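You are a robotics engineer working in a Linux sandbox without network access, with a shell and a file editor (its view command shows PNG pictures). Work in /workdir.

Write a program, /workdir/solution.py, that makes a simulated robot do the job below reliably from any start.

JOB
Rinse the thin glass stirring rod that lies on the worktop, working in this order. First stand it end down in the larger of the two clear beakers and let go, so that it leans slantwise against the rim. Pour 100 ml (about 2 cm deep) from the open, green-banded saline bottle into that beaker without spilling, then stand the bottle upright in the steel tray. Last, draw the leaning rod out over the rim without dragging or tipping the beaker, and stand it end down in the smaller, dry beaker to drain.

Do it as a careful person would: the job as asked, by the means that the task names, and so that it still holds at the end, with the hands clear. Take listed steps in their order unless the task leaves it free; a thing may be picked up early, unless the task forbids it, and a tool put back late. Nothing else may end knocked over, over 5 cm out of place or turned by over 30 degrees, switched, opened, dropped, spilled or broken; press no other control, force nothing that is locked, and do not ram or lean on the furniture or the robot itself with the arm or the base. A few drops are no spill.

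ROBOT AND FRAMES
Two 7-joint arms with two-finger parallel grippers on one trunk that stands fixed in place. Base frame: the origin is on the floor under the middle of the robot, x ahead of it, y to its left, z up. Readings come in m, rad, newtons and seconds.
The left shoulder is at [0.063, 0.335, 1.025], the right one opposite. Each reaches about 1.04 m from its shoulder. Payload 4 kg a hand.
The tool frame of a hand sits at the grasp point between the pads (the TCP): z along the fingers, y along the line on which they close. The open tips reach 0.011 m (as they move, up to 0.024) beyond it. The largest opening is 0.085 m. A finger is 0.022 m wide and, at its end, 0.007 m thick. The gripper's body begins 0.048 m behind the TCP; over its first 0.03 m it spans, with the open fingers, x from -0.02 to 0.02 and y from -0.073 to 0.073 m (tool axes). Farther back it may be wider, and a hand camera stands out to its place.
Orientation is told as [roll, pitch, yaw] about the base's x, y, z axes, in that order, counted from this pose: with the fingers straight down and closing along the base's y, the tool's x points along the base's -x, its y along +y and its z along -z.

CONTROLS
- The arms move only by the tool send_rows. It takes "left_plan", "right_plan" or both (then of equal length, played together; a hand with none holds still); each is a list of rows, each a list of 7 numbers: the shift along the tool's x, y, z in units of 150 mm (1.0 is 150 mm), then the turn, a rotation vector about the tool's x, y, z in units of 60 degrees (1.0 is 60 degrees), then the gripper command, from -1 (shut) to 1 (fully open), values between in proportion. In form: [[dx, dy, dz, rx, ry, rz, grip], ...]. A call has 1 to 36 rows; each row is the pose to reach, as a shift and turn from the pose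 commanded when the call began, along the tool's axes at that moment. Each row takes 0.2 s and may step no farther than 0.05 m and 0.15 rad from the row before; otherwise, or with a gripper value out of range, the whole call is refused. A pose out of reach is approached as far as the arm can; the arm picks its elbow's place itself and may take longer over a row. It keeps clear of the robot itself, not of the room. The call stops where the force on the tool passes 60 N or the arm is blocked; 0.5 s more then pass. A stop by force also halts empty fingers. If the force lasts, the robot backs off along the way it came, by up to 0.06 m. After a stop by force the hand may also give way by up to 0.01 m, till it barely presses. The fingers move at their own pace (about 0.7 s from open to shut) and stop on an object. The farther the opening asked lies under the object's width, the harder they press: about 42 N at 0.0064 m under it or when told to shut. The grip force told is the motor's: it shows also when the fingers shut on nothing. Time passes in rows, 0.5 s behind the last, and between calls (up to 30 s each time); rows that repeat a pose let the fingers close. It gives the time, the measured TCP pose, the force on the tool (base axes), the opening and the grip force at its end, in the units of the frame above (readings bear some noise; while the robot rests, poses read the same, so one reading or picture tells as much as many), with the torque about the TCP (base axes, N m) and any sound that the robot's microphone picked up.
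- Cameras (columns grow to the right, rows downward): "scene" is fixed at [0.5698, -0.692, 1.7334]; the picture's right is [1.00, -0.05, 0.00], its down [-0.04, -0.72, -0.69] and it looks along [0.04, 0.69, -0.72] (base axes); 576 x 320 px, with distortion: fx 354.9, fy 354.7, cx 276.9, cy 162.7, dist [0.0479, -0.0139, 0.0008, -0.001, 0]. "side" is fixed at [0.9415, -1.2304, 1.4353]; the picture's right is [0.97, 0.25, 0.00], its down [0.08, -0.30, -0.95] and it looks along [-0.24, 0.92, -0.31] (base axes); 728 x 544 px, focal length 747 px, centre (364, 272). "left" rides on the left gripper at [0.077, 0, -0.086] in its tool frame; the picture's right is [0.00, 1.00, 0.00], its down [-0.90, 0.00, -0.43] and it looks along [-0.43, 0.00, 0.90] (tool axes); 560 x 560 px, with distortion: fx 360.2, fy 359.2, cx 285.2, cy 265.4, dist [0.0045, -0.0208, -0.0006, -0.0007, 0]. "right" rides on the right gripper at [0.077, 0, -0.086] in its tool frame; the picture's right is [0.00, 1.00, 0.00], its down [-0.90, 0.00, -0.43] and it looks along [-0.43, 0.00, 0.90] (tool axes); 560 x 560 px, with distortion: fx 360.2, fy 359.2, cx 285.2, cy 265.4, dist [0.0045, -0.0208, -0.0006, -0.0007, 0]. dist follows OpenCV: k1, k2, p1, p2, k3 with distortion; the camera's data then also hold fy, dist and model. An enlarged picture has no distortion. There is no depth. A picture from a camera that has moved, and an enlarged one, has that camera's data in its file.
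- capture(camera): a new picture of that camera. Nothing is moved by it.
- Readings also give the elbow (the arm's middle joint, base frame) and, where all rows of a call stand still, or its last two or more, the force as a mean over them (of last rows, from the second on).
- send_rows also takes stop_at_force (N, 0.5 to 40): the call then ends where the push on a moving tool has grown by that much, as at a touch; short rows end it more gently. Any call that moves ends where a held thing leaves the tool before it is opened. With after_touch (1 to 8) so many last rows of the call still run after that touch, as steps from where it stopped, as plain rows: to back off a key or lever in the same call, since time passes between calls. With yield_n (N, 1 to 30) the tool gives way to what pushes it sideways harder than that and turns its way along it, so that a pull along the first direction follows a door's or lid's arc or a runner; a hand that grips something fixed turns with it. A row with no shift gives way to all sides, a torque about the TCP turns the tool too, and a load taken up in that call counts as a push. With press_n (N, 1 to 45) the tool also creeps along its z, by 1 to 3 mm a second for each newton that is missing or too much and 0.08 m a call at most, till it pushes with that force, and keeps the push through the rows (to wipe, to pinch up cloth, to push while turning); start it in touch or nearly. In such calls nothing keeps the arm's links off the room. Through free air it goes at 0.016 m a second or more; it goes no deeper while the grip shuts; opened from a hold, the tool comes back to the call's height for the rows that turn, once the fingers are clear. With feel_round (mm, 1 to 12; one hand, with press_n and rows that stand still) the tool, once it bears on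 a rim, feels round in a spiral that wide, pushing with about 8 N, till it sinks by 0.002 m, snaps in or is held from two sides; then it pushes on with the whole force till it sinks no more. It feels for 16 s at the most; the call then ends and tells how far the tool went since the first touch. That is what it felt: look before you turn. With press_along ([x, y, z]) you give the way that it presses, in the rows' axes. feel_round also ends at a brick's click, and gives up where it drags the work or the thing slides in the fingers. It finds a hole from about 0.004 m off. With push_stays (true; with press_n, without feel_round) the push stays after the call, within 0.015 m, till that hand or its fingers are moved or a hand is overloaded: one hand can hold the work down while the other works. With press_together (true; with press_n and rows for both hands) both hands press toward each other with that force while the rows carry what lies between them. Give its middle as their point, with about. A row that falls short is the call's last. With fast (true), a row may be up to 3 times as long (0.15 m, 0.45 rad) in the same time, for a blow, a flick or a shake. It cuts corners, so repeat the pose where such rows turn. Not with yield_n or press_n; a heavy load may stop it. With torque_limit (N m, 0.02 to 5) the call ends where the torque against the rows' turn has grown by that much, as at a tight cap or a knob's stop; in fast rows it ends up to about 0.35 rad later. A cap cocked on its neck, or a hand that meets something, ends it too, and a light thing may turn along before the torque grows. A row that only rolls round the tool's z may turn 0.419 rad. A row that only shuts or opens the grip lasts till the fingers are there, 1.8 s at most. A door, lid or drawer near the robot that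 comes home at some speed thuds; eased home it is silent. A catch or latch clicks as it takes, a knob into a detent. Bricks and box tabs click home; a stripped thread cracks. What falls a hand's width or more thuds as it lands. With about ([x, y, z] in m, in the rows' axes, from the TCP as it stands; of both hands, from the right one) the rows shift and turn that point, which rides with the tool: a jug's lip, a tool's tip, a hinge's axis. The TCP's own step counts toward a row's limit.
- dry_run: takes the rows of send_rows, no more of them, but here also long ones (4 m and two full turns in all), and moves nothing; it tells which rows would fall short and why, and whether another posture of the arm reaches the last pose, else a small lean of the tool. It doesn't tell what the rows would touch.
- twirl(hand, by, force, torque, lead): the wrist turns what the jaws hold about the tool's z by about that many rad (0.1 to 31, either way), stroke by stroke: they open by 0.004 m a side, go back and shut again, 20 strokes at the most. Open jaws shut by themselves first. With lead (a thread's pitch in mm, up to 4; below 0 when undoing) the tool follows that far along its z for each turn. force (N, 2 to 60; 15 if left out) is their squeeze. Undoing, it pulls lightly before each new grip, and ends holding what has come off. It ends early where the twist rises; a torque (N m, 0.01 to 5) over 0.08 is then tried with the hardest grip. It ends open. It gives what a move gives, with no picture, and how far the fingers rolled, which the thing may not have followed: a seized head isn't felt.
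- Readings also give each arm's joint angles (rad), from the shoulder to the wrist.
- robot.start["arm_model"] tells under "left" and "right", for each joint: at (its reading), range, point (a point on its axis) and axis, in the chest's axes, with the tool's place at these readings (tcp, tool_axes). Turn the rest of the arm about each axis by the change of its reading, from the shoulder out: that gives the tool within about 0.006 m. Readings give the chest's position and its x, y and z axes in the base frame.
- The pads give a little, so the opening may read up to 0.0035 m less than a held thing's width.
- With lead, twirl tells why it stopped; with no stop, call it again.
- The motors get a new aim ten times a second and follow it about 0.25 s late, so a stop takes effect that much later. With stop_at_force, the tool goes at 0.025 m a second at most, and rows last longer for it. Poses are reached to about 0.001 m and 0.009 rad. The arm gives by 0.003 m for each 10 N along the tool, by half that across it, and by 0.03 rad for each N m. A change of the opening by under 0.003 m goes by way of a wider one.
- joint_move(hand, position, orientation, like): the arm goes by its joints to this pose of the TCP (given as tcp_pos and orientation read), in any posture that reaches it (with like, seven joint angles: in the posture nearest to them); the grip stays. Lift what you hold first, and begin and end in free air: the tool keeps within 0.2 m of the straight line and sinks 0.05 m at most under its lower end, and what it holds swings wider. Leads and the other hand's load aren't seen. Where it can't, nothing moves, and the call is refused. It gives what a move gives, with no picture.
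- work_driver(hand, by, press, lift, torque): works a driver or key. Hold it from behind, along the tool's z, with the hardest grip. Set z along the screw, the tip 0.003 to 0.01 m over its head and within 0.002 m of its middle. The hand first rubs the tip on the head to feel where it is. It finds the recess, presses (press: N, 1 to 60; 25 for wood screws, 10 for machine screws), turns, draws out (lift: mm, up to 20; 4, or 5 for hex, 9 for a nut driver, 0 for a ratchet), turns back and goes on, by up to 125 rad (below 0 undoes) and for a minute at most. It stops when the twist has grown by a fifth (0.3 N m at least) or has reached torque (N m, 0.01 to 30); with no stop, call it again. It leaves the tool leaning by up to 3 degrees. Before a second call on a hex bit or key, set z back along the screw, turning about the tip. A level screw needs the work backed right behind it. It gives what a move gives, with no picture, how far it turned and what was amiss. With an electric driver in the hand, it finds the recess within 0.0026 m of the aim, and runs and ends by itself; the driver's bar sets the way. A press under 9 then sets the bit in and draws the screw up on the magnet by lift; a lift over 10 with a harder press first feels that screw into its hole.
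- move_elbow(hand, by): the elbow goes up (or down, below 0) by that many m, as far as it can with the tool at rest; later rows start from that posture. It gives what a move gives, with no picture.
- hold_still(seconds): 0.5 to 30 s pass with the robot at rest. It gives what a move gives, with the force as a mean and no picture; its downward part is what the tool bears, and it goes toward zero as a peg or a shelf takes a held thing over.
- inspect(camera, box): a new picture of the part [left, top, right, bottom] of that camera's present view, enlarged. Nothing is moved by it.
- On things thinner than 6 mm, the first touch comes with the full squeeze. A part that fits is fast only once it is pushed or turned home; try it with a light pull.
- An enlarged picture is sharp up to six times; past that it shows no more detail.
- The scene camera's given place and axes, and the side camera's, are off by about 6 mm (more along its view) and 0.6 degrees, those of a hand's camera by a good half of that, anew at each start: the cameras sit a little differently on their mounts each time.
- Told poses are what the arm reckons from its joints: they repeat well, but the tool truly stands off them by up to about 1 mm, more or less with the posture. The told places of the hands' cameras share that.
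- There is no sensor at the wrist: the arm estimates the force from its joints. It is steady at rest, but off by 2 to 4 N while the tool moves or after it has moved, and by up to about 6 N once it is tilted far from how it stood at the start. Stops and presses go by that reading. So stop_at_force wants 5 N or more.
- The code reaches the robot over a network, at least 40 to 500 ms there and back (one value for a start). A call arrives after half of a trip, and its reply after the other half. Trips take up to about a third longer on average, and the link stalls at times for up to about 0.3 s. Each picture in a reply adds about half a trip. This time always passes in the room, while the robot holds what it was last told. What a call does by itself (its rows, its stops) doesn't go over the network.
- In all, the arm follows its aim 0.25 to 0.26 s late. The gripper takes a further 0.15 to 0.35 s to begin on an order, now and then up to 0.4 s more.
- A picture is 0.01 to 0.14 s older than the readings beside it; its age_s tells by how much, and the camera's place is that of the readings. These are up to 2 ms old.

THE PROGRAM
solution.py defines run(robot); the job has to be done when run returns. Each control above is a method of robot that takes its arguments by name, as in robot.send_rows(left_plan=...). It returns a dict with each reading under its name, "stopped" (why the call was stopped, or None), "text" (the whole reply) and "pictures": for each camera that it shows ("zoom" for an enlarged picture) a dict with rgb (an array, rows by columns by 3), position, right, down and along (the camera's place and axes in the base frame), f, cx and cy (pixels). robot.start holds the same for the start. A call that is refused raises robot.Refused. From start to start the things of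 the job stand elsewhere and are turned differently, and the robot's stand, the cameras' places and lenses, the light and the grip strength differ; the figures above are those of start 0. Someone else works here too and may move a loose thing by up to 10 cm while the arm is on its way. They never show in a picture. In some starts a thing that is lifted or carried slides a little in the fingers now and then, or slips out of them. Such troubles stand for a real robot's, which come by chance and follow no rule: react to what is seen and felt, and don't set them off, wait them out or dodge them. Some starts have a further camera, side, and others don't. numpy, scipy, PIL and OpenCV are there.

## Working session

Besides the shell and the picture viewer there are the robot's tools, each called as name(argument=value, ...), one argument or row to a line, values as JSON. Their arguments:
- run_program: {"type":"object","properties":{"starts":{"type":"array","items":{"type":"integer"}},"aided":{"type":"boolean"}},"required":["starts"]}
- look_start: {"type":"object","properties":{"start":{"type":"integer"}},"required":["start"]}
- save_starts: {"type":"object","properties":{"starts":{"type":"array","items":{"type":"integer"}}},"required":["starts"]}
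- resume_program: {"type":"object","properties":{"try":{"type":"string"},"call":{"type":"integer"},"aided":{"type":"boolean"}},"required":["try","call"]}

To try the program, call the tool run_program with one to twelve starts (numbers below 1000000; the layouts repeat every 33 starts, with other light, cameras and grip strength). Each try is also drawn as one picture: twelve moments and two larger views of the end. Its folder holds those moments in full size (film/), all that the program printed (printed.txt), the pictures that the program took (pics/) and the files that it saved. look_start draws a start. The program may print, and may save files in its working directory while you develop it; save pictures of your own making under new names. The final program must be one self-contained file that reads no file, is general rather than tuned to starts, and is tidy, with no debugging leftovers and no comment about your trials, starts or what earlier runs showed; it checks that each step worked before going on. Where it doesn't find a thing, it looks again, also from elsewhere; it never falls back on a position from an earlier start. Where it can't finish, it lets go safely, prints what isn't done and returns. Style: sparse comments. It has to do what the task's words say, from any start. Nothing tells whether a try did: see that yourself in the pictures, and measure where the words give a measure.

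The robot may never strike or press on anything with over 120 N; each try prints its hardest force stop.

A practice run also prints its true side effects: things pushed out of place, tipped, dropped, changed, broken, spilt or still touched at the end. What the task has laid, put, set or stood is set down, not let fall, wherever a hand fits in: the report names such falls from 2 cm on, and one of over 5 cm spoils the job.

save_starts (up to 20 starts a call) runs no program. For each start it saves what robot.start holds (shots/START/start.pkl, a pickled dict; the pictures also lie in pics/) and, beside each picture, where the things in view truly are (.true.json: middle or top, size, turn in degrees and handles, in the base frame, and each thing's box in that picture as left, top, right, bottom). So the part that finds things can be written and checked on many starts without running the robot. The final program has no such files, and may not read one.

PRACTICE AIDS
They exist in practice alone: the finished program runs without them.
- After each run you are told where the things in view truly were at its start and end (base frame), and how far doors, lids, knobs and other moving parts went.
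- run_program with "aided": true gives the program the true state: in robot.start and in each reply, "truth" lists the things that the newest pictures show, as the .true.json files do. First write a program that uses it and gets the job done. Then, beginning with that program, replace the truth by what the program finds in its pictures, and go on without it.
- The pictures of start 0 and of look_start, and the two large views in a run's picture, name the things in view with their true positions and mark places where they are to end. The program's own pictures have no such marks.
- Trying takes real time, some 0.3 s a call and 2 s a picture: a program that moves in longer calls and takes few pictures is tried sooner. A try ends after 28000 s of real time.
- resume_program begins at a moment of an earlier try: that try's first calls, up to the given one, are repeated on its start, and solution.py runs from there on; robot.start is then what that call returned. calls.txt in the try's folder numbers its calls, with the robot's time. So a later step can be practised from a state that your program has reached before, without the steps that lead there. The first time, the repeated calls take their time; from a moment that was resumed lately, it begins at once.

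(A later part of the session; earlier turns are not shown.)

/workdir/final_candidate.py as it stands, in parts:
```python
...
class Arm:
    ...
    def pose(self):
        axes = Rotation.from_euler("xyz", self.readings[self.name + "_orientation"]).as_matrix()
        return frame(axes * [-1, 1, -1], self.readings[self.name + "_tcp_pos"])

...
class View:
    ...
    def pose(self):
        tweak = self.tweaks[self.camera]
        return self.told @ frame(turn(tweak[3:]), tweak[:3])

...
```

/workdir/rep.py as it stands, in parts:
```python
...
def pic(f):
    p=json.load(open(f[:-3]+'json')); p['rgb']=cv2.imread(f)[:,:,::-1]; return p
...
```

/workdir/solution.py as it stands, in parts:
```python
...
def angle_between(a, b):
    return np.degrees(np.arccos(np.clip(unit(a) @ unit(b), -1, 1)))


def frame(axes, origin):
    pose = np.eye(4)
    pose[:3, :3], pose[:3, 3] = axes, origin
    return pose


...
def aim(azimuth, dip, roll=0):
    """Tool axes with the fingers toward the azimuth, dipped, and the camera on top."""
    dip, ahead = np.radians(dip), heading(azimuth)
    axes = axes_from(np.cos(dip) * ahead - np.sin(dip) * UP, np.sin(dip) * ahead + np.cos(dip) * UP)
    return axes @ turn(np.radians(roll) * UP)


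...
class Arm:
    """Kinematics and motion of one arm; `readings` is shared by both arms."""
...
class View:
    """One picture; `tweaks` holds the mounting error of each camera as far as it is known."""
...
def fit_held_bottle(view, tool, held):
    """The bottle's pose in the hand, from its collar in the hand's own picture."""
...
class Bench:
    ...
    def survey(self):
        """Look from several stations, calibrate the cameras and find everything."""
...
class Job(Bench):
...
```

```bash
cd /workdir && cat src/d_plan.py
```

```text
# ---------------------------------------------------------------- planning

Option = namedtuple("Option", "cost path info")
Plan = namedtuple("Plan", "cost path info first last")


def leaning_rod(foot, beaker, azimuth, slack=0.0):
    """Pose of a rod that leans toward the azimuth, `slack` clear of floor, wall and rim."""
    inner = beaker.radius - BEAKER_WALL - ROD_RADIUS - slack
    low = foot - inner * heading(azimuth) + (BEAKER_FLOOR + ROD_RADIUS + slack) * UP
    along = unit(foot + inner * heading(azimuth) + beaker.height * UP - low)
    return frame(axes_from(along, UP), low - ROD_RADIUS * along)


def rod_ends(rod):
    return apply(rod, np.outer([0, ROD_LENGTH], UP))


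def rod_between(foot, top):
    along = unit(top - foot)
    return frame(axes_from(along, np.eye(3)[np.argmin(np.abs(along))]), foot)


def realignment(rod, ends):
    """The least motion that brings the rod to these ends, given in either order."""
    foot, top = rod_ends(rod)
    ends = ends if (ends[1] - ends[0]) @ (top - foot) > 0 else ends[::-1]
    along = unit(ends[1] - ends[0])
    twist = Rotation.align_vectors(along[None], rod[None, :3, 2])[0].as_matrix()
    return frame(twist, ends[1] - twist @ top)


def pouring_bottle(foot, toward, facing, tilt):
    """Bottle pose with the lip just inside the large beaker's rim and the body clear of it."""
    beaker, inset = BEAKERS["large"], 0.024
    sin, cos = np.sin(np.radians(tilt)), np.cos(np.radians(tilt))
    below, out = BOTTLE_HEIGHT - np.array(BOTTLE_PROFILE[0]), np.array(BOTTLE_PROFILE[1]) - NECK_RADIUS
    sag = np.interp(-inset - 0.006, out * cos - below * sin, out * sin + below * cos)
    lip = foot + (inset - beaker.radius) * heading(toward) + (beaker.height + max(sag, 0) + 0.011) * UP
    tip = turn(np.radians(tilt) * heading(toward + 90))
    base = lip - tip @ (NECK_RADIUS * heading(toward) + BOTTLE_HEIGHT * UP)
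    return frame(tip @ turn(np.radians(facing) * UP), base)


class Planner:
    """Ranks ways to do each step with one arm, among the things as last seen."""

    def __init__(self, arm, things, table, eyes, others=()):
        self.arm, self.things, self.table, self.eyes, self.others = arm, things, table, eyes, list(others)

    def obstacles(self, *without):
        things = {k: v for k, v in self.things.items() if k not in without}
        found = [cylinder(things[k], b.radius + 0.003, b.height + 0.001)
                 for k, b in BEAKERS.items() if k in things]
        if "bottle" in things:
            found += [cylinder(things["bottle"], BOTTLE_RADIUS, 0.11),
                      cylinder(things["bottle"], 0.021, BOTTLE_HEIGHT)]
        if "tray" in things:
            found.append(tray_walls(things["tray"]))
        if "rod" in things:
            found.append(capsule(*rod_ends(things["rod"]), ROD_RADIUS + 0.003))
        if "table" not in without:
            found.append(lambda p: p[..., 2] - self.table + 0.01)
        return found + things.get("clutter", []) + self.others

    def sweep_cost(self, paths, balls, *without, **margins):
        return gap_cost(clearance(densify(paths, 0.03, 0.25), balls, self.obstacles(*without)), **margins)

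    def blind_cost(self, paths, balls, spot, size=0.04):
        """Cost of hiding the spot from the cameras that watch."""
        gaps = np.array([clearance(paths, balls, [capsule(spot, eye, size)]) for eye in self.eyes])
        hidden = np.clip(-gaps / (0.75 * size), 0, 1)
        return 0.4 * hidden.sum(0) + 3 * hidden.min(0)

    def ranked(self, options, *checks):
        """Add reach and the checks to each option's cost; gives those that pass, best first."""
        paths = np.array([o.path for o in options])
        cost = np.array([o.cost for o in options]) + self.arm.reach_cost(paths)
        for check in checks:
            alive = np.flatnonzero(np.isfinite(cost))
            for first in range(0, len(alive), 200):
                part = alive[first:first + 200]
                cost[part] += check(paths[part])
        return [Option(cost[i], paths[i], options[i].info) for i in np.argsort(cost) if np.isfinite(cost[i])]

    def high(self, pose):
        """The pose at travel height, drawn toward the shoulder where reach demands it."""
        pose = raised_to(pose, self.table + TRAVEL_HEIGHT)
        wrist = self.arm.wrist(pose) - self.arm.shoulder
        room = np.sqrt(max((self.arm.span - 0.06) ** 2 - wrist[2] ** 2, 0.01))
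        return shifted(pose, min(room / norm(wrist[:2]) - 1, 0) * wrist * [1, 1, 0])

    def rod_picks(self):
        """Paths are: entry, look, grasp, lifted. Info is the rod in the tool frame."""
        ends = rod_ends(self.things["rod"])
        options = []
        for (foot, top), flip, inset, lean in product((ends, ends[::-1]), (1, -1),
                                                      (ROD_GRIP_INSET, 0.016, 0.039), (0, 20, 35, -20)):
            along = unit(top - foot)
            square = -axes_from(along, UP)[:, 0]
            sin, cos = np.sin(np.radians(lean)), np.cos(np.radians(lean))
            axes = axes_from(cos * square - sin * along, flip * along)
            depth = TIP_REACH + (0.011 * abs(sin) - ROD_RADIUS + 0.0005) / cos
            grasp = backed(frame(axes, top - inset * along), depth)
            look = shifted(grasp, 0.05 * UP)
            held = np.linalg.inv(grasp) @ rod_between(foot, top)
            options.append(Option(abs(lean) / 10 + 1.5 * (inset != ROD_GRIP_INSET) + 0.5 * (flip < 0),
                                  [self.high(look), look, grasp, look], held))
        return self.ranked(
            options,
            lambda p: self.sweep_cost(p[:, :3], hand_balls(0.024), "rod", "table", "tray"),
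            lambda p: self.sweep_cost(p[:, 1:3], hand_balls(0.024), "rod", "table", least=0, ample=0.012))

    def rod_draws(self, name):
        rod = self.things["rod"]
        along, top = rod[:3, 2], rod_ends(rod)[1]
        out = self.things[name] + (BEAKERS[name].height + 0.03) * UP - rod[:3, 3]
        options = []
        slants = {90: 0, 55: 0.5, 35: 2, 20: 2.5}
        for slant, spin, flip in product(slants, range(0, 360, 20), (1, -1)):
            side = turn(np.radians(spin) * along) @ axes_from(along, UP)[:, 0]
            fingers = np.sin(np.radians(slant)) * side - np.cos(np.radians(slant)) * along
            grasp = backed(frame(axes_from(fingers, flip * along), top - ROD_GRIP_INSET * along), 0.008)
            look, drawn = backed(grasp, 0.065), shifted(grasp, out)
            held = np.linalg.inv(grasp) @ frame(axes_from(along, side), rod[:3, 3])
            options.append(Option(slants[slant] + 2 * grasp[2, 1] ** 2 + max(0, -grasp[2, 0]),
                                  [self.high(look), look, grasp, drawn], held))
        return self.ranked(options, lambda p: self.sweep_cost(p, hand_balls(0.035), "rod", name),
                           lambda p: self.sweep_cost(p[:, 1:3], hand_balls(0.035), "rod", ample=0.018))

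    def rod_stands(self, name, held, lean_costs):
        """Paths are: hover, release, backed off, high."""
        foot, beaker, to_tool = self.things[name], BEAKERS[name], np.linalg.inv(held)
        options = []
        for azimuth, cost in lean_costs.items():
            rod = leaning_rod(foot, beaker, azimuth, slack=0.0055)
            cost += 4 * max(rod[:3, 2] @ unit(self.eyes[0] - rod_ends(rod)[1]) - 0.6, 0)  # seen end-on
            for spin in np.radians(range(0, 360, 15)):
                release = rod @ frame(turn(spin * UP), 0) @ to_tool
                hover = shifted(release, foot + (beaker.height + 0.03) * UP - rod[:3, 3])
                away = backed(release, 0.065)
                if release[2, 2] < 0.1:
                    options.append(Option(cost + max(0, -release[2, 0]),
                                          [hover, release, away, self.high(away)], azimuth))
        return self.ranked(
            options,
            lambda p: self.sweep_cost(p[:, 1:3], hand_balls(0.035), "rod", ample=0.018),
            lambda p: self.sweep_cost(p, hand_balls(0.035), "rod", name),
            lambda p: self.sweep_cost(p[:, :2], rod_balls(held), "rod", "table", "tray", name))

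    def bottle_picks(self):
        """Paths are: entry, look, grasp, lifted. Info is the bottle in the tool frame."""
        foot = self.things["bottle"]
        options = []
        for azimuth, dip in product(range(-100, 101, 10), (8, 18, 28, 38)):
            grasp = frame(aim(azimuth, dip), foot + BOTTLE_GRIP_HEIGHT * UP)
            look = backed(grasp, 0.075)
            held = np.linalg.inv(grasp) @ frame(turn(np.radians(azimuth) * UP), foot)
            options.append(Option(abs(dip - 20) / 30,
                                  [self.high(look), look, grasp, shifted(grasp, 0.03 * UP)], held))
        return self.ranked(options, lambda p: self.sweep_cost(p, hand_balls(FULL_OPENING), "bottle"))

    def pours(self, held):
        """Paths are: upright beside the beaker, then tilted ever more. Info is (toward, facing)."""
        foot, to_tool = self.things["large"], np.linalg.inv(held)
        options = []
        for facing, offset in product(range(-90, 91, 15), (-120, -105, -90, -75, -60, -45, 45, 60, 75, 90, 105, 120)):
            toward = facing + offset
            ready = frame(turn(np.radians(facing) * UP), foot - 0.11 * heading(toward) + 0.145 * UP)
            tilted = [pouring_bottle(foot, toward, facing, tilt) for tilt in (45, 60, 90)]
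            tilted[0] = shifted(tilted[0], 0.02 * UP)
            options.append(Option((abs(abs(offset) - 90) / 35) ** 2, np.array([ready] + tilted) @ to_tool,
                                  (toward, facing)))
        hand, bottle = hand_balls(2 * BOTTLE_RADIUS), bottle_balls(held)
        return self.ranked(options, lambda p: self.sweep_cost(p, bottle, "bottle", "large"),
                           lambda p: self.sweep_cost(p, hand, "bottle"),
                           lambda p: self.blind_cost(p[:, :3], np.r_[hand, bottle], foot + 0.03 * UP))

    def bottle_stands(self, held):
        """Paths are: hover, standing, backed off, high."""
        tray, to_tool = self.things["tray"], np.linalg.inv(held)
        options = []
        for facing, along in product(range(-90, 91, 10), (0, -0.02, 0.02, -0.04, 0.04)):
            spot = tray[:3, 3] + along * tray[:3, 0] + TRAY_FLOOR * UP
            standing = frame(turn(np.radians(facing) * UP), spot) @ to_tool
            away = backed(standing, 0.075)
            options.append(Option(abs(along) * 15,
                                  [shifted(standing, 0.04 * UP), standing, away, self.high(away)], None))
        return self.ranked(
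            options,
            lambda p: self.sweep_cost(p, hand_balls(FULL_OPENING), "bottle", "tray", "table"),
            lambda p: self.sweep_cost(p[:, 1:3], hand_balls(FULL_OPENING), "bottle", least=0, ample=0.01),
            lambda p: self.sweep_cost(p[:, :2], bottle_balls(held), "bottle", "tray", "table"))

    def asides(self, pose, spot):
        """Other places above the worktop, best where the hand leaves the spot in view."""
        pose = raised_to(pose, self.table + 0.15)
        shifts = combinations((-0.14, -0.04), np.linspace(-0.3, 0.3, 7), [0]) + [*AREA_MIDDLE - pose[:2, 3], 0]
        options = [Option(0, [shifted(pose, shift)], None) for shift in shifts if norm(shift) > 0.08]
        return self.ranked(options, lambda p: 3 * self.blind_cost(p, hand_balls(FULL_OPENING), spot, 0.12))

    def returns(self, name, path, slip):
        """Ways to where the held thing was taken, if possible with its slip made up for."""
        options = [Option(0, path @ slip, None), Option(5, path, None)]
        return self.ranked(options, lambda p: self.sweep_cost(p, hand_balls(self.arm.width), name, least=-0.005))

    def carry(self, pose, posture, name, held, options):
        """Best plan that takes the held thing from here into one of the options.

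        Its path is the present pose, three way points, then the option's path.
        """
        rod = name == "rod"
        load, hand = (rod_balls(held), hand_balls(0.006)) if rod else (bottle_balls(held), hand_balls(0.06))
        efforts = [norm(np.array(difference(pose, option.path[0]))) @ [2, 0.5] for option in options]
        options = [option._replace(cost=option.cost + effort) for option, effort in zip(options, efforts)]
        options.sort(key=lambda option: option.cost)
        routes = []
        for option, height, back in product(options[:40], (0.045, 0.145, 0.2, 0.26), (0, 0.07, 0.14)):
            turned = pose @ frame(turn(0.5 * rod * difference(pose, option.path[0])[1]), 0)
            leave, arrive = (raised_to(p, p[2, 3] + self.table + height - (p @ held)[2, 3])
                             for p in (turned, option.path[0]))
            retreat = back * unit((self.arm.shoulder - pose[:3, 3]) * [1, 1, 0])
            way = [pose, shifted(pose, retreat), shifted(leave, retreat), arrive]
            detour = back + (3 * abs(height - 0.2) if rod else height)
            routes.append(Option(option.cost + 3 * detour, [*way, *option.path], option.info))
        if not routes:
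            return None
        tight = min(clearance(pose[None], balls, self.obstacles(name, "table")) for balls in (load, hand))
        least = min(0.008, tight - 0.001)
        routes = self.ranked(routes, lambda p: self.sweep_cost(p[:, :5], load, name, "table", least=least),
                             lambda p: self.sweep_cost(p[:, :5], hand, name, "table", least=least))[:200]
        if not routes:
            return None
        cost, last = self.arm.rehearse(np.tile(posture, (len(routes), 1)),
                                       np.array([r.path for r in routes]), self.obstacles(name))
        cost += [r.cost for r in routes]
        best = np.argmin(cost)
        return Plan(cost[best], *routes[best][1:], posture, last[best]) if np.isfinite(cost[best]) else None

    def reaches(self, name, options):
        """Plans for the options from a posture of free choice, best first."""
        options = options[:40]
        if not options:
            return []
        paths = np.array([o.path for o in options])
        first = self.arm.postures(paths[:, 0])
        cost, last = self.arm.rehearse(first.reshape(-1, 7), np.repeat(paths, 6, 0), self.obstacles(name))
        cost, last = cost.reshape(-1, 6) + 0.6 * np.abs(first[..., 2]), last.reshape(first.shape)
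        plans = []
        for (i, option), wrist in product(enumerate(options), (0, 1)):
            k = wrist + 2 * np.argmin(cost[i, wrist::2])
            if np.isfinite(cost[i, k]):
                plans.append(Plan(option.cost + cost[i, k], *option[1:], first[i, k], last[i, k]))
        return sorted(plans, key=lambda plan: plan.cost)

    def with_sequel(self, plans, sequel_cost):
        """The pick that is cheapest together with what has to follow it."""
        best = None
        for tried, plan in enumerate(plans[:24]):
            if best and (tried >= 8 or plan.cost + 3 > best.cost):
                break
            cost = plan.cost + sequel_cost(plan)
            if cost < (best.cost if best else np.inf):
                best = plan._replace(cost=cost)
        return best

    def fetch_rod(self, source, target, lean_costs):
        known = {}

        def stands(held):
            key = tuple(np.round(rod_ends(held), 3).ravel())
            if key not in known:
                known[key] = self.rod_stands(target, held, lean_costs)
            return known[key]

        def sequel_cost(plan):
            stand = self.carry(plan.path[-1], plan.last, "rod", plan.info, stands(plan.info))
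            return stand.cost if stand else np.inf

        picks = [pick for pick in (self.rod_draws(source) if source else self.rod_picks()) if stands(pick.info)]
        picks.sort(key=lambda pick: pick.cost + stands(pick.info)[0].cost)
        return self.with_sequel(self.reaches("rod", picks), sequel_cost)

    def fetch_bottle(self, to_pour):
        def sequel_cost(plan):
            steps = [self.bottle_stands] + [self.pours] * to_pour
            sequels = [self.carry(plan.path[-1], plan.last, "bottle", plan.info, s(plan.info)) for s in steps]
            return sum(s.cost if s else np.inf for s in sequels)
        return self.with_sequel(self.reaches("bottle", self.bottle_picks()), sequel_cost)

    def lean_costs(self):
        """How much a rod leaning each way in the large beaker would hinder the later steps."""
        costs = {}
        for azimuth in range(0, 360, 30):
            rod = leaning_rod(self.things["large"], BEAKERS["large"], azimuth)
            later = Planner(self.arm, {**self.things, "rod": rod}, self.table, self.eyes)
            picks = later.bottle_picks()
            steps = [picks, later.rod_draws("large")]
            steps += [step(picks[0].info) if picks else [] for step in (later.pours, later.bottle_stands)]
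            costs[azimuth] = sum(options[0].cost if options else 15 for options in steps)
        return {azimuth: cost - min(costs.values()) for azimuth, cost in costs.items()}
```

```bash
cd /workdir && cat > rep2.py <<'E'
import glob,cv2,json,pickle,sys,numpy as np
import solution as S
from rep import pic
np.set_printoptions(precision=3,suppress=True,linewidth=200)
class R:
    Refused=KeyError
    def __init__(s,n): s.start=pickle.load(open(f'shots/{n}/start.pkl','rb'))
def load(d):
    n=int(d.split('start')[-1].strip('/'))
    J=S.Job(R(n))
    fs=[f for f in sorted(glob.glob(d+'/pics/*.png')) if '/000_' not in f]
    it=iter(fs)
    def take(cam,points=None):
        f=next(it); J.last=f; return S.View(cam,pic(f),J.tweaks)
    J.take=take
    S.Arm.swing=lambda *a,**k:None
    J.survey()
    return J
def view(J,d,n,c): return S.View(c,pic(glob.glob(f'{d}/pics/{n:03d}_*.png')[0]),J.tweaks)
def describe(held):
    z=held[:3,2]; dip=np.degrees(np.arctan2(-z[2],z[0])); t=np.linalg.inv(held)[:3,3]
    return f'dip {dip:6.1f} tcp in bottle {t*1000}'
if __name__=='__main__':
    d='runs/024_start20027'
    J=load(d)
    print(J.tweaks)
    for dip in (18,28):
        held=np.linalg.inv(S.frame(S.aim(0,dip),S.BOTTLE_GRIP_HEIGHT*S.UP))
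        print(describe(held))
        for n in (106,112,121,134,148,161,178,183):
            v=view(J,d,n,'right'); tool=v.told@np.linalg.inv(J.mounts['right'])
            held=S.fit_held_bottle(v,tool,held); print(n,describe(held),'tilt %.1f'%S.angle_between((tool@held)[:3,2],S.UP))
E
python rep2.py; python - <<'E'
from PIL import Image, ImageDraw
d='/workdir/runs/024_start20027/pics/'
def sheet(fs,out,cols=4,s=400):
    rows=(len(fs)+cols-1)//cols
    S=Image.new('RGB',(cols*s,rows*s))
    for i,f in enumerate(fs):
        im=Image.open(d+f+'.png').convert('RGB'); im.thumbnail((s,s)); ImageDraw.Draw(im).text((2,2),f,fill=(255,0,0))
        S.paste(im,((i%cols)*s,(i//cols)*s))
    S.save(out)
sheet(['112_right','121_right','134_right','148_right','161_right','119_zoom','146_zoom','159_zoom'],'/workdir/v/a.png')
E
```

```text
{'left': array([ 0.001,  0.001,  0.   ,  0.   , -0.002,  0.001]), 'right': array([ 0.   , -0.003, -0.   , -0.002, -0.001, -0.   ]), 'scene': array([-0.001,  0.002,  0.001,  0.002, -0.005,  0.011])}
dip   18.0 tcp in bottle [ 0. -0. 72.]
106 dip   17.2 tcp in bottle [ 2.    -1.125 69.   ] tilt 0.9
112 dip   20.5 tcp in bottle [ 1.5 -1.  73. ] tilt 2.6
121 dip   23.8 tcp in bottle [ 3.25  -0.875 76.75 ] tilt 58.3
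134 dip   30.3 tcp in bottle [ 4.75  -0.875 79.25 ] tilt 56.6
148 dip   30.5 tcp in bottle [ 6.5   -0.875 79.75 ] tilt 60.1
161 dip   30.8 tcp in bottle [ 6.25  -0.875 80.   ] tilt 60.5
178 dip   40.5 tcp in bottle [-1.75  -1.125 81.5  ] tilt 9.4
183 dip   40.5 tcp in bottle [-1.75  -1.125 81.25 ] tilt 28.8
dip   28.0 tcp in bottle [-0. -0. 72.]
106 dip   17.7 tcp in bottle [ 1.25  -1.125 69.25 ] tilt 0.4
112 dip   20.5 tcp in bottle [ 1.5 -1.  73. ] tilt 2.6
121 dip   23.8 tcp in bottle [ 3.25  -0.875 76.75 ] tilt 58.3
134 dip   30.3 tcp in bottle [ 4.75  -0.875 79.25 ] tilt 56.6
148 dip   30.5 tcp in bottle [ 6.5   -0.875 79.75 ] tilt 60.1
161 dip   30.8 tcp in bottle [ 6.25  -0.875 80.   ] tilt 60.5
178 dip   40.5 tcp in bottle [-1.75  -1.125 81.5  ] tilt 9.4
183 dip   40.5 tcp in bottle [-1.75  -1.125 81.25 ] tilt 28.8
```

View /workdir/v/a.png

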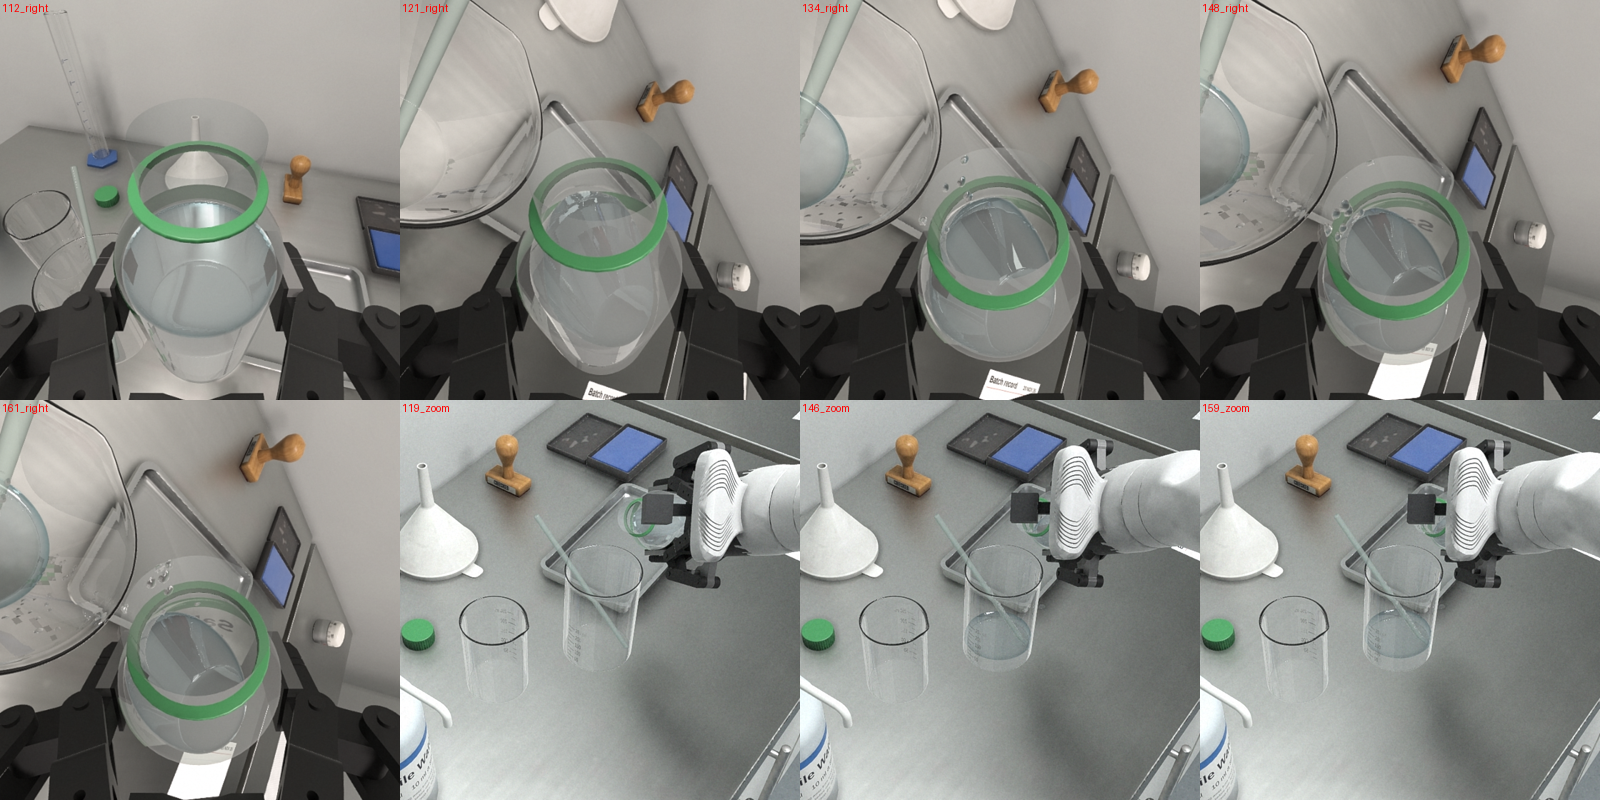

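```bash
cd /workdir && ls shots | tr '\n' ' '; echo; for d in runs/*; do n=$(ls $d/pics 2>/dev/null | wc -l); echo -n "${d#runs/}:$n "; done; echo; python - <<'E'
import pickle,glob,numpy as np, solution as S
from rep2 import R
np.set_printoptions(precision=4,suppress=True,linewidth=200)
for n in (20027,20029,20019,20022,20030):
    J=S.Job(R(n)); print(n,J.mounts['right'][:3].ravel(), J.mounts['left'][:3,3], J.worker.pose[:3,3])
E
cat src/c_wfind.py; cat src/x_dbg.py; cat src/x_fault.py; df -h /workdir | tail -1
```

```text
0 1 10 11 12 13 14 15 16 17 18 19 2 20 20019 20022 20027 20029 20030 21 22 23 24 25 26 27 28 29 3 30 31 32 4 5 6 7 8 9 
003_start0:32 004_start5:146 005_start33:26 005_start34:26 005_start35:26 006_start36:26 006_start37:26 006_start38:26 006_start39:26 006_start40:26 006_start41:26 006_start42:26 006_start43:26 006_start44:26 006_start45:26 006_start46:26 006_start48:26 007_start49:26 007_start52:26 007_start53:26 007_start55:26 007_start58:26 007_start59:26 007_start62:26 007_start63:26 008_start66:8 008_start67:8 008_start68:10 009_start66:142 009_start67:178 009_start68:204 009_start69:244 010_start66:140 010_start70:166 010_start71:166 010_start72:234 010_start73:172 010_start74:182 010_start75:166 010_start76:166 010_start77:174 010_start78:166 011_start79:204 011_start80:178 011_start81:212 011_start82:206 011_start83:178 011_start84:206 011_start85:218 011_start86:192 011_start87:192 011_start88:192 012_start89:304 012_start90:192 012_start91:190 012_start92:192 012_start93:192 012_start94:192 012_start95:192 012_start96:178 012_start97:192 012_start98:178 013_start10117:178 013_start1013:192 013_start2023:178 013_start3036:192 013_start4051:192 013_start5062:186 013_start6073:178 013_start7084:178 013_start8095:178 013_start9106:192 014_start100:266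 014_start101:192 014_start102:210 014_start103:210 014_start104:202 014_start105:256 014_start106:184 014_start107:184 014_start108:194 014_start109:218 014_start110:198 014_start99:210 015_start111:184 015_start112:234 015_start113:198 015_start114:222 015_start115:184 015_start122:116 015_start128:180 015_start129:198 016_start112:204 016_start113:218 016_start122:184 016_start132:242 016_start133:216 016_start134:224 017_start200:192 017_start203:192 017_start206:206 017_start209:192 017_start212:190 017_start215:192 017_start218:178 017_start221:204 017_start224:192 017_start227:192 017_start230:210 017_start232:192 018_start20000:190 018_start20001:204 018_start20002:196 018_start20003:190 018_start20004:182 018_start20005:204 018_start20006:226 018_start20007:176 018_start20008:190 018_start20009:190 018_start20010:190 019_start20011:196 019_start20012:214 019_start20013:190 019_start20014:190 019_start20015:230 019_start20016:210 019_start20017:190 019_start20018:190 019_start20019:290 019_start20020:190 019_start20021:204 020_start20006:242 020_start20012:212 020_start20015:196 020_start20019:196 021_start330:216 021_start331:216 021_start332:216 021_start333:216 021_start334:210 021_start335:202 021_start336:210 021_start337:198 021_start339:222 021_start340:216 022_start339:216 022_start342:242 022_start344:222 022_start347:216 022_start348:228 022_start351:202 022_start353:78 022_start354:202 022_start357:216 022_start360:216 023_start364:232 023_start368:196 023_start369:210 023_start371:192 023_start382:210 024_start20022:190 024_start20023:190 024_start20024:190 024_start20025:204 024_start20026:240 024_start20027:236 024_start20028:190 024_start20029:258 024_start20030:204 024_start20031:190 024_start20032:190 
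20027 [ 0.0015 -0.9029 -0.4299  0.0759  1.      0.002  -0.0004  0.0005  0.0012 -0.4298  0.9029 -0.0859] [ 0.0773  0.0006 -0.0848] [ 0.3377 -0.1663  1.1962]
20029 [ 0.0013 -0.9021 -0.4315  0.0769  1.      0.0013  0.0003 -0.0003  0.0003 -0.4315  0.9021 -0.0858] [ 0.0762 -0.0002 -0.0853] [ 0.3127 -0.2104  1.2165]
20019 [-0.0001 -0.9016 -0.4325  0.0763  1.     -0.0001 -0.0001 -0.0007  0.0001 -0.4325  0.9016 -0.0857] [ 0.0767  0.0001 -0.0855] [ 0.3416 -0.1575  1.1959]
20022 [ 0.0003 -0.9028 -0.43    0.0764  1.      0.0005 -0.0002 -0.0005  0.0004 -0.43    0.9028 -0.086 ] [ 0.0764  0.0003 -0.0851] [ 0.3749 -0.2669  1.1963]
20030 [ 0.0002 -0.9028 -0.4301  0.0774  1.      0.0003 -0.0001  0.0004  0.0002 -0.4301  0.9028 -0.0858] [ 0.077  -0.0006 -0.085 ] [ 0.3491 -0.1401  1.1961]

# ---------------------------------------------------------------- level outlines

Outline = namedtuple("Outline", "points normals yaws height channel blur relief")
Sighting = namedtuple("Sighting", "view score place yaw")


def ring(radius):
    angles = np.arange(0, 360, 7.5)
    return radius * heading(angles), angles, [0]


def rectangle(half):
    normals, along = np.repeat([0, 90, 180, 270], 9), np.tile(np.linspace(-0.85, 0.85, 9), 4)
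    return (heading(normals) + along[:, None] * heading(normals + 90)) * [*half, 0], normals, range(0, 180, 3)


def stroke(length):
    return np.outer(np.linspace(-0.49, 0.49, 33) * length, X), np.full(33, 90), range(0, 180, 2)


def ridge(middle, one_side, other_side):
    """How far the middle stands above both sides (or below both); a plain edge gives zero."""
    return middle - np.clip(middle, np.minimum(one_side, other_side), np.maximum(one_side, other_side))


def thin_line(width, contrast):
    return lambda at, facing: ridge(at(0), at(-width), at(width)) / contrast


def low_wall(at, facing):
    """A straight dark band: outside the rim where the wall faces the camera, else inside."""
    step = 0.0085 if facing else -0.0085
    return (ridge(at(step), at(0), at(3 * step)) - np.abs(at(0, 0.005) - at(0, -0.005))) / 0.06


OUTLINES = {
    **{name: Outline(*ring(beaker.radius), beaker.height, "dark", 0.001, thin_line(0.004, 0.06))
       for name, beaker in BEAKERS.items()},
    "bottle": Outline(*ring(COLLAR_RADIUS), COLLAR_HEIGHT, "green", 0.0015, thin_line(0.006, 8.0)),
    "tray": Outline(*rectangle(TRAY_HALF), TRAY_HEIGHT, "dark", 0.0015, low_wall),
    "rod": Outline(*stroke(ROD_LENGTH), ROD_RADIUS, "green", 0.00225, thin_line(0.009, 2.5))}


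def level_grid(centre, counts, cell):
    x, y = np.meshgrid(*(np.arange(-n, n + 1) * cell for n in counts), indexing="ij")
    return centre + np.stack([x, y, 0 * x], -1)


def outline_scores(view, outline, foot, reach, cell, yaws):
    """Places round the foot, the outline's best fit (up to 1) at each, and the yaw that gave it."""
    nx, ny = np.ceil(np.ones(2) * reach / cell).astype(int)
    pad = int((norm(outline.points).max() + 0.015) / cell)
    grid = level_grid(foot + outline.height * UP, (nx + pad, ny + pad), cell)
    flat, eye = view.sample(outline.channel, grid, outline.blur), view.pose[:3, 3] - foot

    @cache
    def response(normal):
        def at(outward, along=0.0):
            dx, dy, _ = (outward * heading(normal) + along * heading(normal + 90)) / cell
            return cv2.warpAffine(flat, np.array([[1, 0, -dy], [0, 1, -dx]]), flat.shape[::-1])

        relief = outline.relief(at, eye @ heading(normal) > 0.15 * eye[2])
        return np.nan_to_num(np.tanh(relief)) / len(outline.points)

    best, best_yaw = np.full((2, 2 * nx + 1, 2 * ny + 1), -1, np.float32)
    for yaw in yaws:
        cells = np.rint(outline.points @ turn(np.radians(yaw) * UP).T / cell).astype(int) + pad
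        score = np.zeros_like(best)
        for (i, j, _), normal in zip(cells, np.rint((outline.normals + yaw) / 15) % 24 * 15):
            score += response(normal)[i:i + 2 * nx + 1, j:j + 2 * ny + 1]
        best_yaw[score > best] = yaw
        np.maximum(best, score, out=best)
    return level_grid(foot, (nx, ny), cell), best, best_yaw


def peak(scores):
    return np.unravel_index(np.argmax(scores), scores.shape)


def sight(views, outline, foot, reach, slack):
    """Search all views together, then place the outline finely in each view by itself."""
    cell, window = 0.002, 2 * round(slack / 0.002) + 1
    results = [outline_scores(view, outline, foot, reach, cell, outline.yaws) for view in views]
    agreed = sum(ndimage.maximum_filter(scores, window).clip(0) ** 2 for _, scores, _ in results)
    spot = results[0][0][peak(ndimage.uniform_filter(agreed, window))]
    near = norm(results[0][0] - spot) < 1.5 * slack
    yaw = max((scores[near].max(), yaws[near][scores[near].argmax()]) for _, scores, yaws in results)[1]
    fine_yaws = yaw + np.arange(-3, 3.1, 0.5) if len(outline.yaws) > 1 else [0]
    sightings = []
    for view in views:
        places, scores, yaws = outline_scores(view, outline, spot, 1.5 * slack + cell, 0.0007, fine_yaws)
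        top = peak(scores)
        weights = (scores - 0.9 * scores[top]).clip(1e-9) * (norm(places - places[top]) < 4 * outline.blur)
        place = np.tensordot(weights, places, 2) / weights.sum(dtype=float)
        sightings.append(Sighting(view, float(scores[top]), place, float(yaws[top])))
    return sightings


def worktop_height(views, middle, reach):
    """The height at which the views agree best."""
    def agreement(z):
        flats = [view.sample("dark", level_grid([*middle, z], (reach / 0.005).astype(int), 0.005), 0.003)
                 for view in views]
        details = np.nan_to_num([np.tanh(10 * (flat - cv2.GaussianBlur(flat, (0, 0), 3))) for flat in flats])
        return (details.sum(0) ** 2).sum() / (details ** 2).sum()
    return max(np.arange(0.7, 1.0, 0.006), key=agreement)


def calibrate(sightings, tweaks):
    """Fit the cameras' mounting errors so that the sightings agree; gives the things' feet."""
    names = list(sightings)
    marks = [(k, OUTLINES[name].height, s.view, s.view.project(s.place + OUTLINES[name].height * UP))
             for k, name in enumerate(names) for s in sightings[name]]
    spread = np.outer([2 if camera == "scene" else 1 for camera in tweaks], [0.0025] * 2 + [0.005] * 4)

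    def unpack(x):
        tweaks.update(zip(tweaks, x[:spread.size].reshape(-1, 6) * spread))
        return np.c_[x[spread.size:-1].reshape(-1, 2), np.full(len(names), x[-1])]

    def residuals(x):
        feet = unpack(x)
        misses = np.array([(view.project(feet[k] + height * UP) - pixel) * view.pixel_size(feet[k]) / 0.0006
                           for k, height, view, pixel in marks])
        return np.r_[x[:spread.size], (misses / np.sqrt(1 + norm(misses) ** 1.5 / 6)[:, None]).ravel()]

    feet = np.array([np.median([s.place for s in sightings[name]], 0) for name in names])
    start = np.r_[np.zeros(spread.size), feet[:, :2].ravel(), feet[0, 2]]
    return dict(zip(names, unpack(least_squares(residuals, start, x_scale="jac", max_nfev=40).x)))


import pickle, sys, time, traceback
np.set_printoptions(precision=3, suppress=True, linewidth=200)
_run = run
_out = []
def _p(*a): _out.append(' '.join(str(x) for x in a))
def _ctx():
    f = sys._getframe(); n = []
    while f: n.append(f.f_code.co_name); f = f.f_back
    keep = ('survey','lean_rod','drain_rod','pour','park_bottle','recover','approach','carry_to','check_load','take_up','let_go','give_up','put_down')
    return '.'.join(x for x in n[::-1] if x in keep)
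def _wrap(owner, name, show):
    f = owner[name] if isinstance(owner, dict) else getattr(owner, name)
    def g(*a, **k):
        t = time.process_time(); r = f(*a, **k)
        try: s = show(r, *a)
        except Exception as e: s = repr(e)
        if s: _p('     ', name, s, '%.1fs' % (time.process_time() - t))
        return r
    owner.__setitem__(name, g) if isinstance(owner, dict) else setattr(owner, name, g)
class _Robot:
    def __init__(s, r): s.r, s.start, s.Refused, s.log, s.T, s.n, s.rd = r, r.start, r.Refused, [], {}, 0, dict(r.start)
    def __getattr__(s, name):
        def call(**k):
            s.n += 1
            try: r = getattr(s.r, name)(**k)
            except s.r.Refused as e: _p(s.n, name, 'REFUSED', e); raise
            s.rd.update(r); truth = r.pop('truth', None)
            if name in ('capture', 'inspect'):
                c = list(r['pictures'].values())[0]
                _p(s.n, 'pic', len(s.log), k['camera'], int(c['f']), _ctx())
                s.log.append((_ctx(), k['camera'], c, truth, {a.name: a.pose for a in (_J[0].worker, _J[0].watcher)}, {n: v for n, v in _J[0].things.items() if n != 'clutter'}, dict(_J[0].tweaks), _J[0].held))
            else:
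                h = k.get('hand') or ('left' if 'left_plan' in k else 'right' if 'right_plan' in k else _J[0].worker.name)
                _p(s.n, 't%.0f' % r['clock'], name, h, _ctx(), r[h + '_tcp_pos'], 'w', r[h + '_grip_width'], 'F', r[h + '_force'], r['stopped'] or '', [v for q, v in r.items() if 'sound' in q or 'hear' in q] or '')
            _J[0].worker.readings.update(r)
            for t in [t for t in truth or [] if 'centre' in t and 'door' not in t['name']]:
                if t['name'] not in s.T and not any(w in t['name'] for w in ('rod','beaker','saline','tray')): s.T[t['name']] = t
                o = s.T.get(t['name']); g = lambda t: np.array(t.get('centre') or t['top'])
                if o is None or norm(g(o) - g(t)) > .0015 or o.get('tilt') != t.get('tilt'):
                    _p('   TRUTH', t['name'], g(t), 'yaw', t.get('yaw'), 'tilt', t.get('tilt'), t.get('foot_top_z'), 'in tool', apply(np.linalg.inv(_J[0].worker.pose), g(t)[None])[0]); s.T[t['name']] = t
            return r
        return call
_J = []
def run(robot):
    G = globals(); _wrap(Job, '__init__', lambda r, s, *a: _J.append(s))
    _wrap(G, 'sight', lambda r, v, o, f, reach, sl: '%s %s %s %s' % ([n for n in OUTLINES if OUTLINES[n] is o][0], np.max(reach), np.round([s.score for s in r], 2), max(r, key=lambda s: s.score)[2:]))
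    _wrap(G, 'fit_rod', lambda r, *a: '%s mid %s dir %s' % (r[1], rod_ends(r[0]).mean(0), r[0][:3, 2]))
    _wrap(G, 'fit_held_rod', lambda r, v, t, h: '%s -> %s' % (rod_ends(h).ravel(), r is not None and (rod_ends(r).ravel(), rod_ends(r).mean(0))))
    _wrap(G, 'fit_held_bottle', lambda r, v, t, h: 'None' if r is None else 'mid %s diff %s' % (apply(r, .0715 * UP[None])[0], np.ravel(difference(h, r))))
    _wrap(G, 'liquid_scores', lambda r, v, f, d: '%s %.2f at %.4f w %.4f' % (v.camera, r.max(), d[r.argmax()], np.ptp(d[r >= min(.8 * r.max(), r.max())])))
    _wrap(Bench, 'record', lambda r, s, n, *a: 'MOVED %s %s w %.2f' % (n, place_of(s.things[n]), s.weights[n]))
    _wrap(Bench, 'survey', lambda r, s, *a: str({n: place_of(v) for n, v in s.things.items() if n != 'clutter'}) + str(len(s.things['clutter'])))
    _wrap(Planner, 'lean_costs', lambda r, *a: str(np.round(list(r.values()), 1)))
    for n in ('fetch_rod', 'fetch_bottle'): _wrap(Planner, n, lambda r, s, *a: s.arm.name + (' None' if r is None else ' %.1f z %s' % (r.cost, r.path[2][:3, 2])))
    _wrap(Planner, 'carry', lambda r, s, *a: 'carry_to' in _ctx() and ('None %d' % len(a[-1]) if r is None else '%.1f %s z %s' % (r.cost, r.info, r.path[5][:3, 2])))
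    import builtins; G['print'] = lambda *a: (_p('PRINT', *a), builtins.print(*a))
    R = _Robot(robot)
    try: _run(R)
    except Exception: print(traceback.format_exc())
    try:
        if 'side' in robot.start['pictures']:
            J = _J[0]; J.tweaks['side'] = np.zeros(6); J.lenses['side'] = View('side', robot.start['pictures']['side'], J.tweaks); J.take('side', around(J.things['large'] + .05 * UP, [.05, .05, .07]))
    except Exception: print(traceback.format_exc())
    pickle.dump(R.log, open('log.pkl', 'wb')); open('trace.txt', 'w').write('\n'.join(_out) + '\n')


# practice harness: exercises the recovery code
_LAY = [(0.769,0.0),(0.663,0.051),(0.735,0.123),(0.851,-0.028),(0.814,-0.013),(0.603,0.018),(0.696,0.07),(0.714,-0.064),(0.651,0.059),(0.614,0.031),(0.613,-0.053),(0.686,0.008),(0.686,0.112),(0.786,0.06),(0.64,0.011),(0.637,0.141),(0.627,0.005),(0.815,-0.01),(0.763,-0.02),(0.748,0.044),(0.825,0.028),(0.763,-0.001),(0.625,0.018),(0.741,0.001),(0.769,-0.118),(0.745,0.036),(0.588,0.117),(0.674,-0.005),(0.594,-0.041),(0.746,-0.085),(0.728,-0.042),(0.772,-0.08),(0.743,-0.021)]

_run2 = run
def run(robot):
    c = [t for t in robot.start['truth'] if t['name'] == 'waste beaker'][0]['centre'][:2]
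    lay = int(np.argmin(norm(np.array(_LAY) - c))); S = {'done': False}
    F = {6: 'tray', 5: 'tray', 19: 'tray', 1: 'inset', 8: 'lean'}[lay]; print('HARNESS', F)
    tu = Job.take_up
    def tu2(self, name, pose, plan):
        tu(self, name, pose, plan)
        if F == 'tray' and not S['done']:
            S['done'] = True; a = self.worker; t = self.things['tray'][:3, 3]
            goal = frame(a.pose[:3, :3], [t[0] - (.05 if lay == 19 else .024), t[1], a.pose[2, 3]])
            with suppress(Trouble): a.move(goal, shifted(goal, -.028 * UP))
            a.grip(.024); a.move(shifted(a.pose, .02 * UP)); a.grip(0); self.check_grip()
    Job.take_up = tu2
    rp = Planner.rod_picks
    def rp2(self):
        o = rp(self)
        if F == 'inset': o = [p for p in o if abs(p.info[:3, 2] @ UP) < .01 and abs(rod_ends(p.info)[1][0]) > .035]
        if F == 'lean': o = [p for p in o if p.info[:3, 2] @ UP > .1] or o
        return o
    Planner.rod_picks = rp2
    _run2(robot)
/dev/vda        252G   17G   66G  20% /
```

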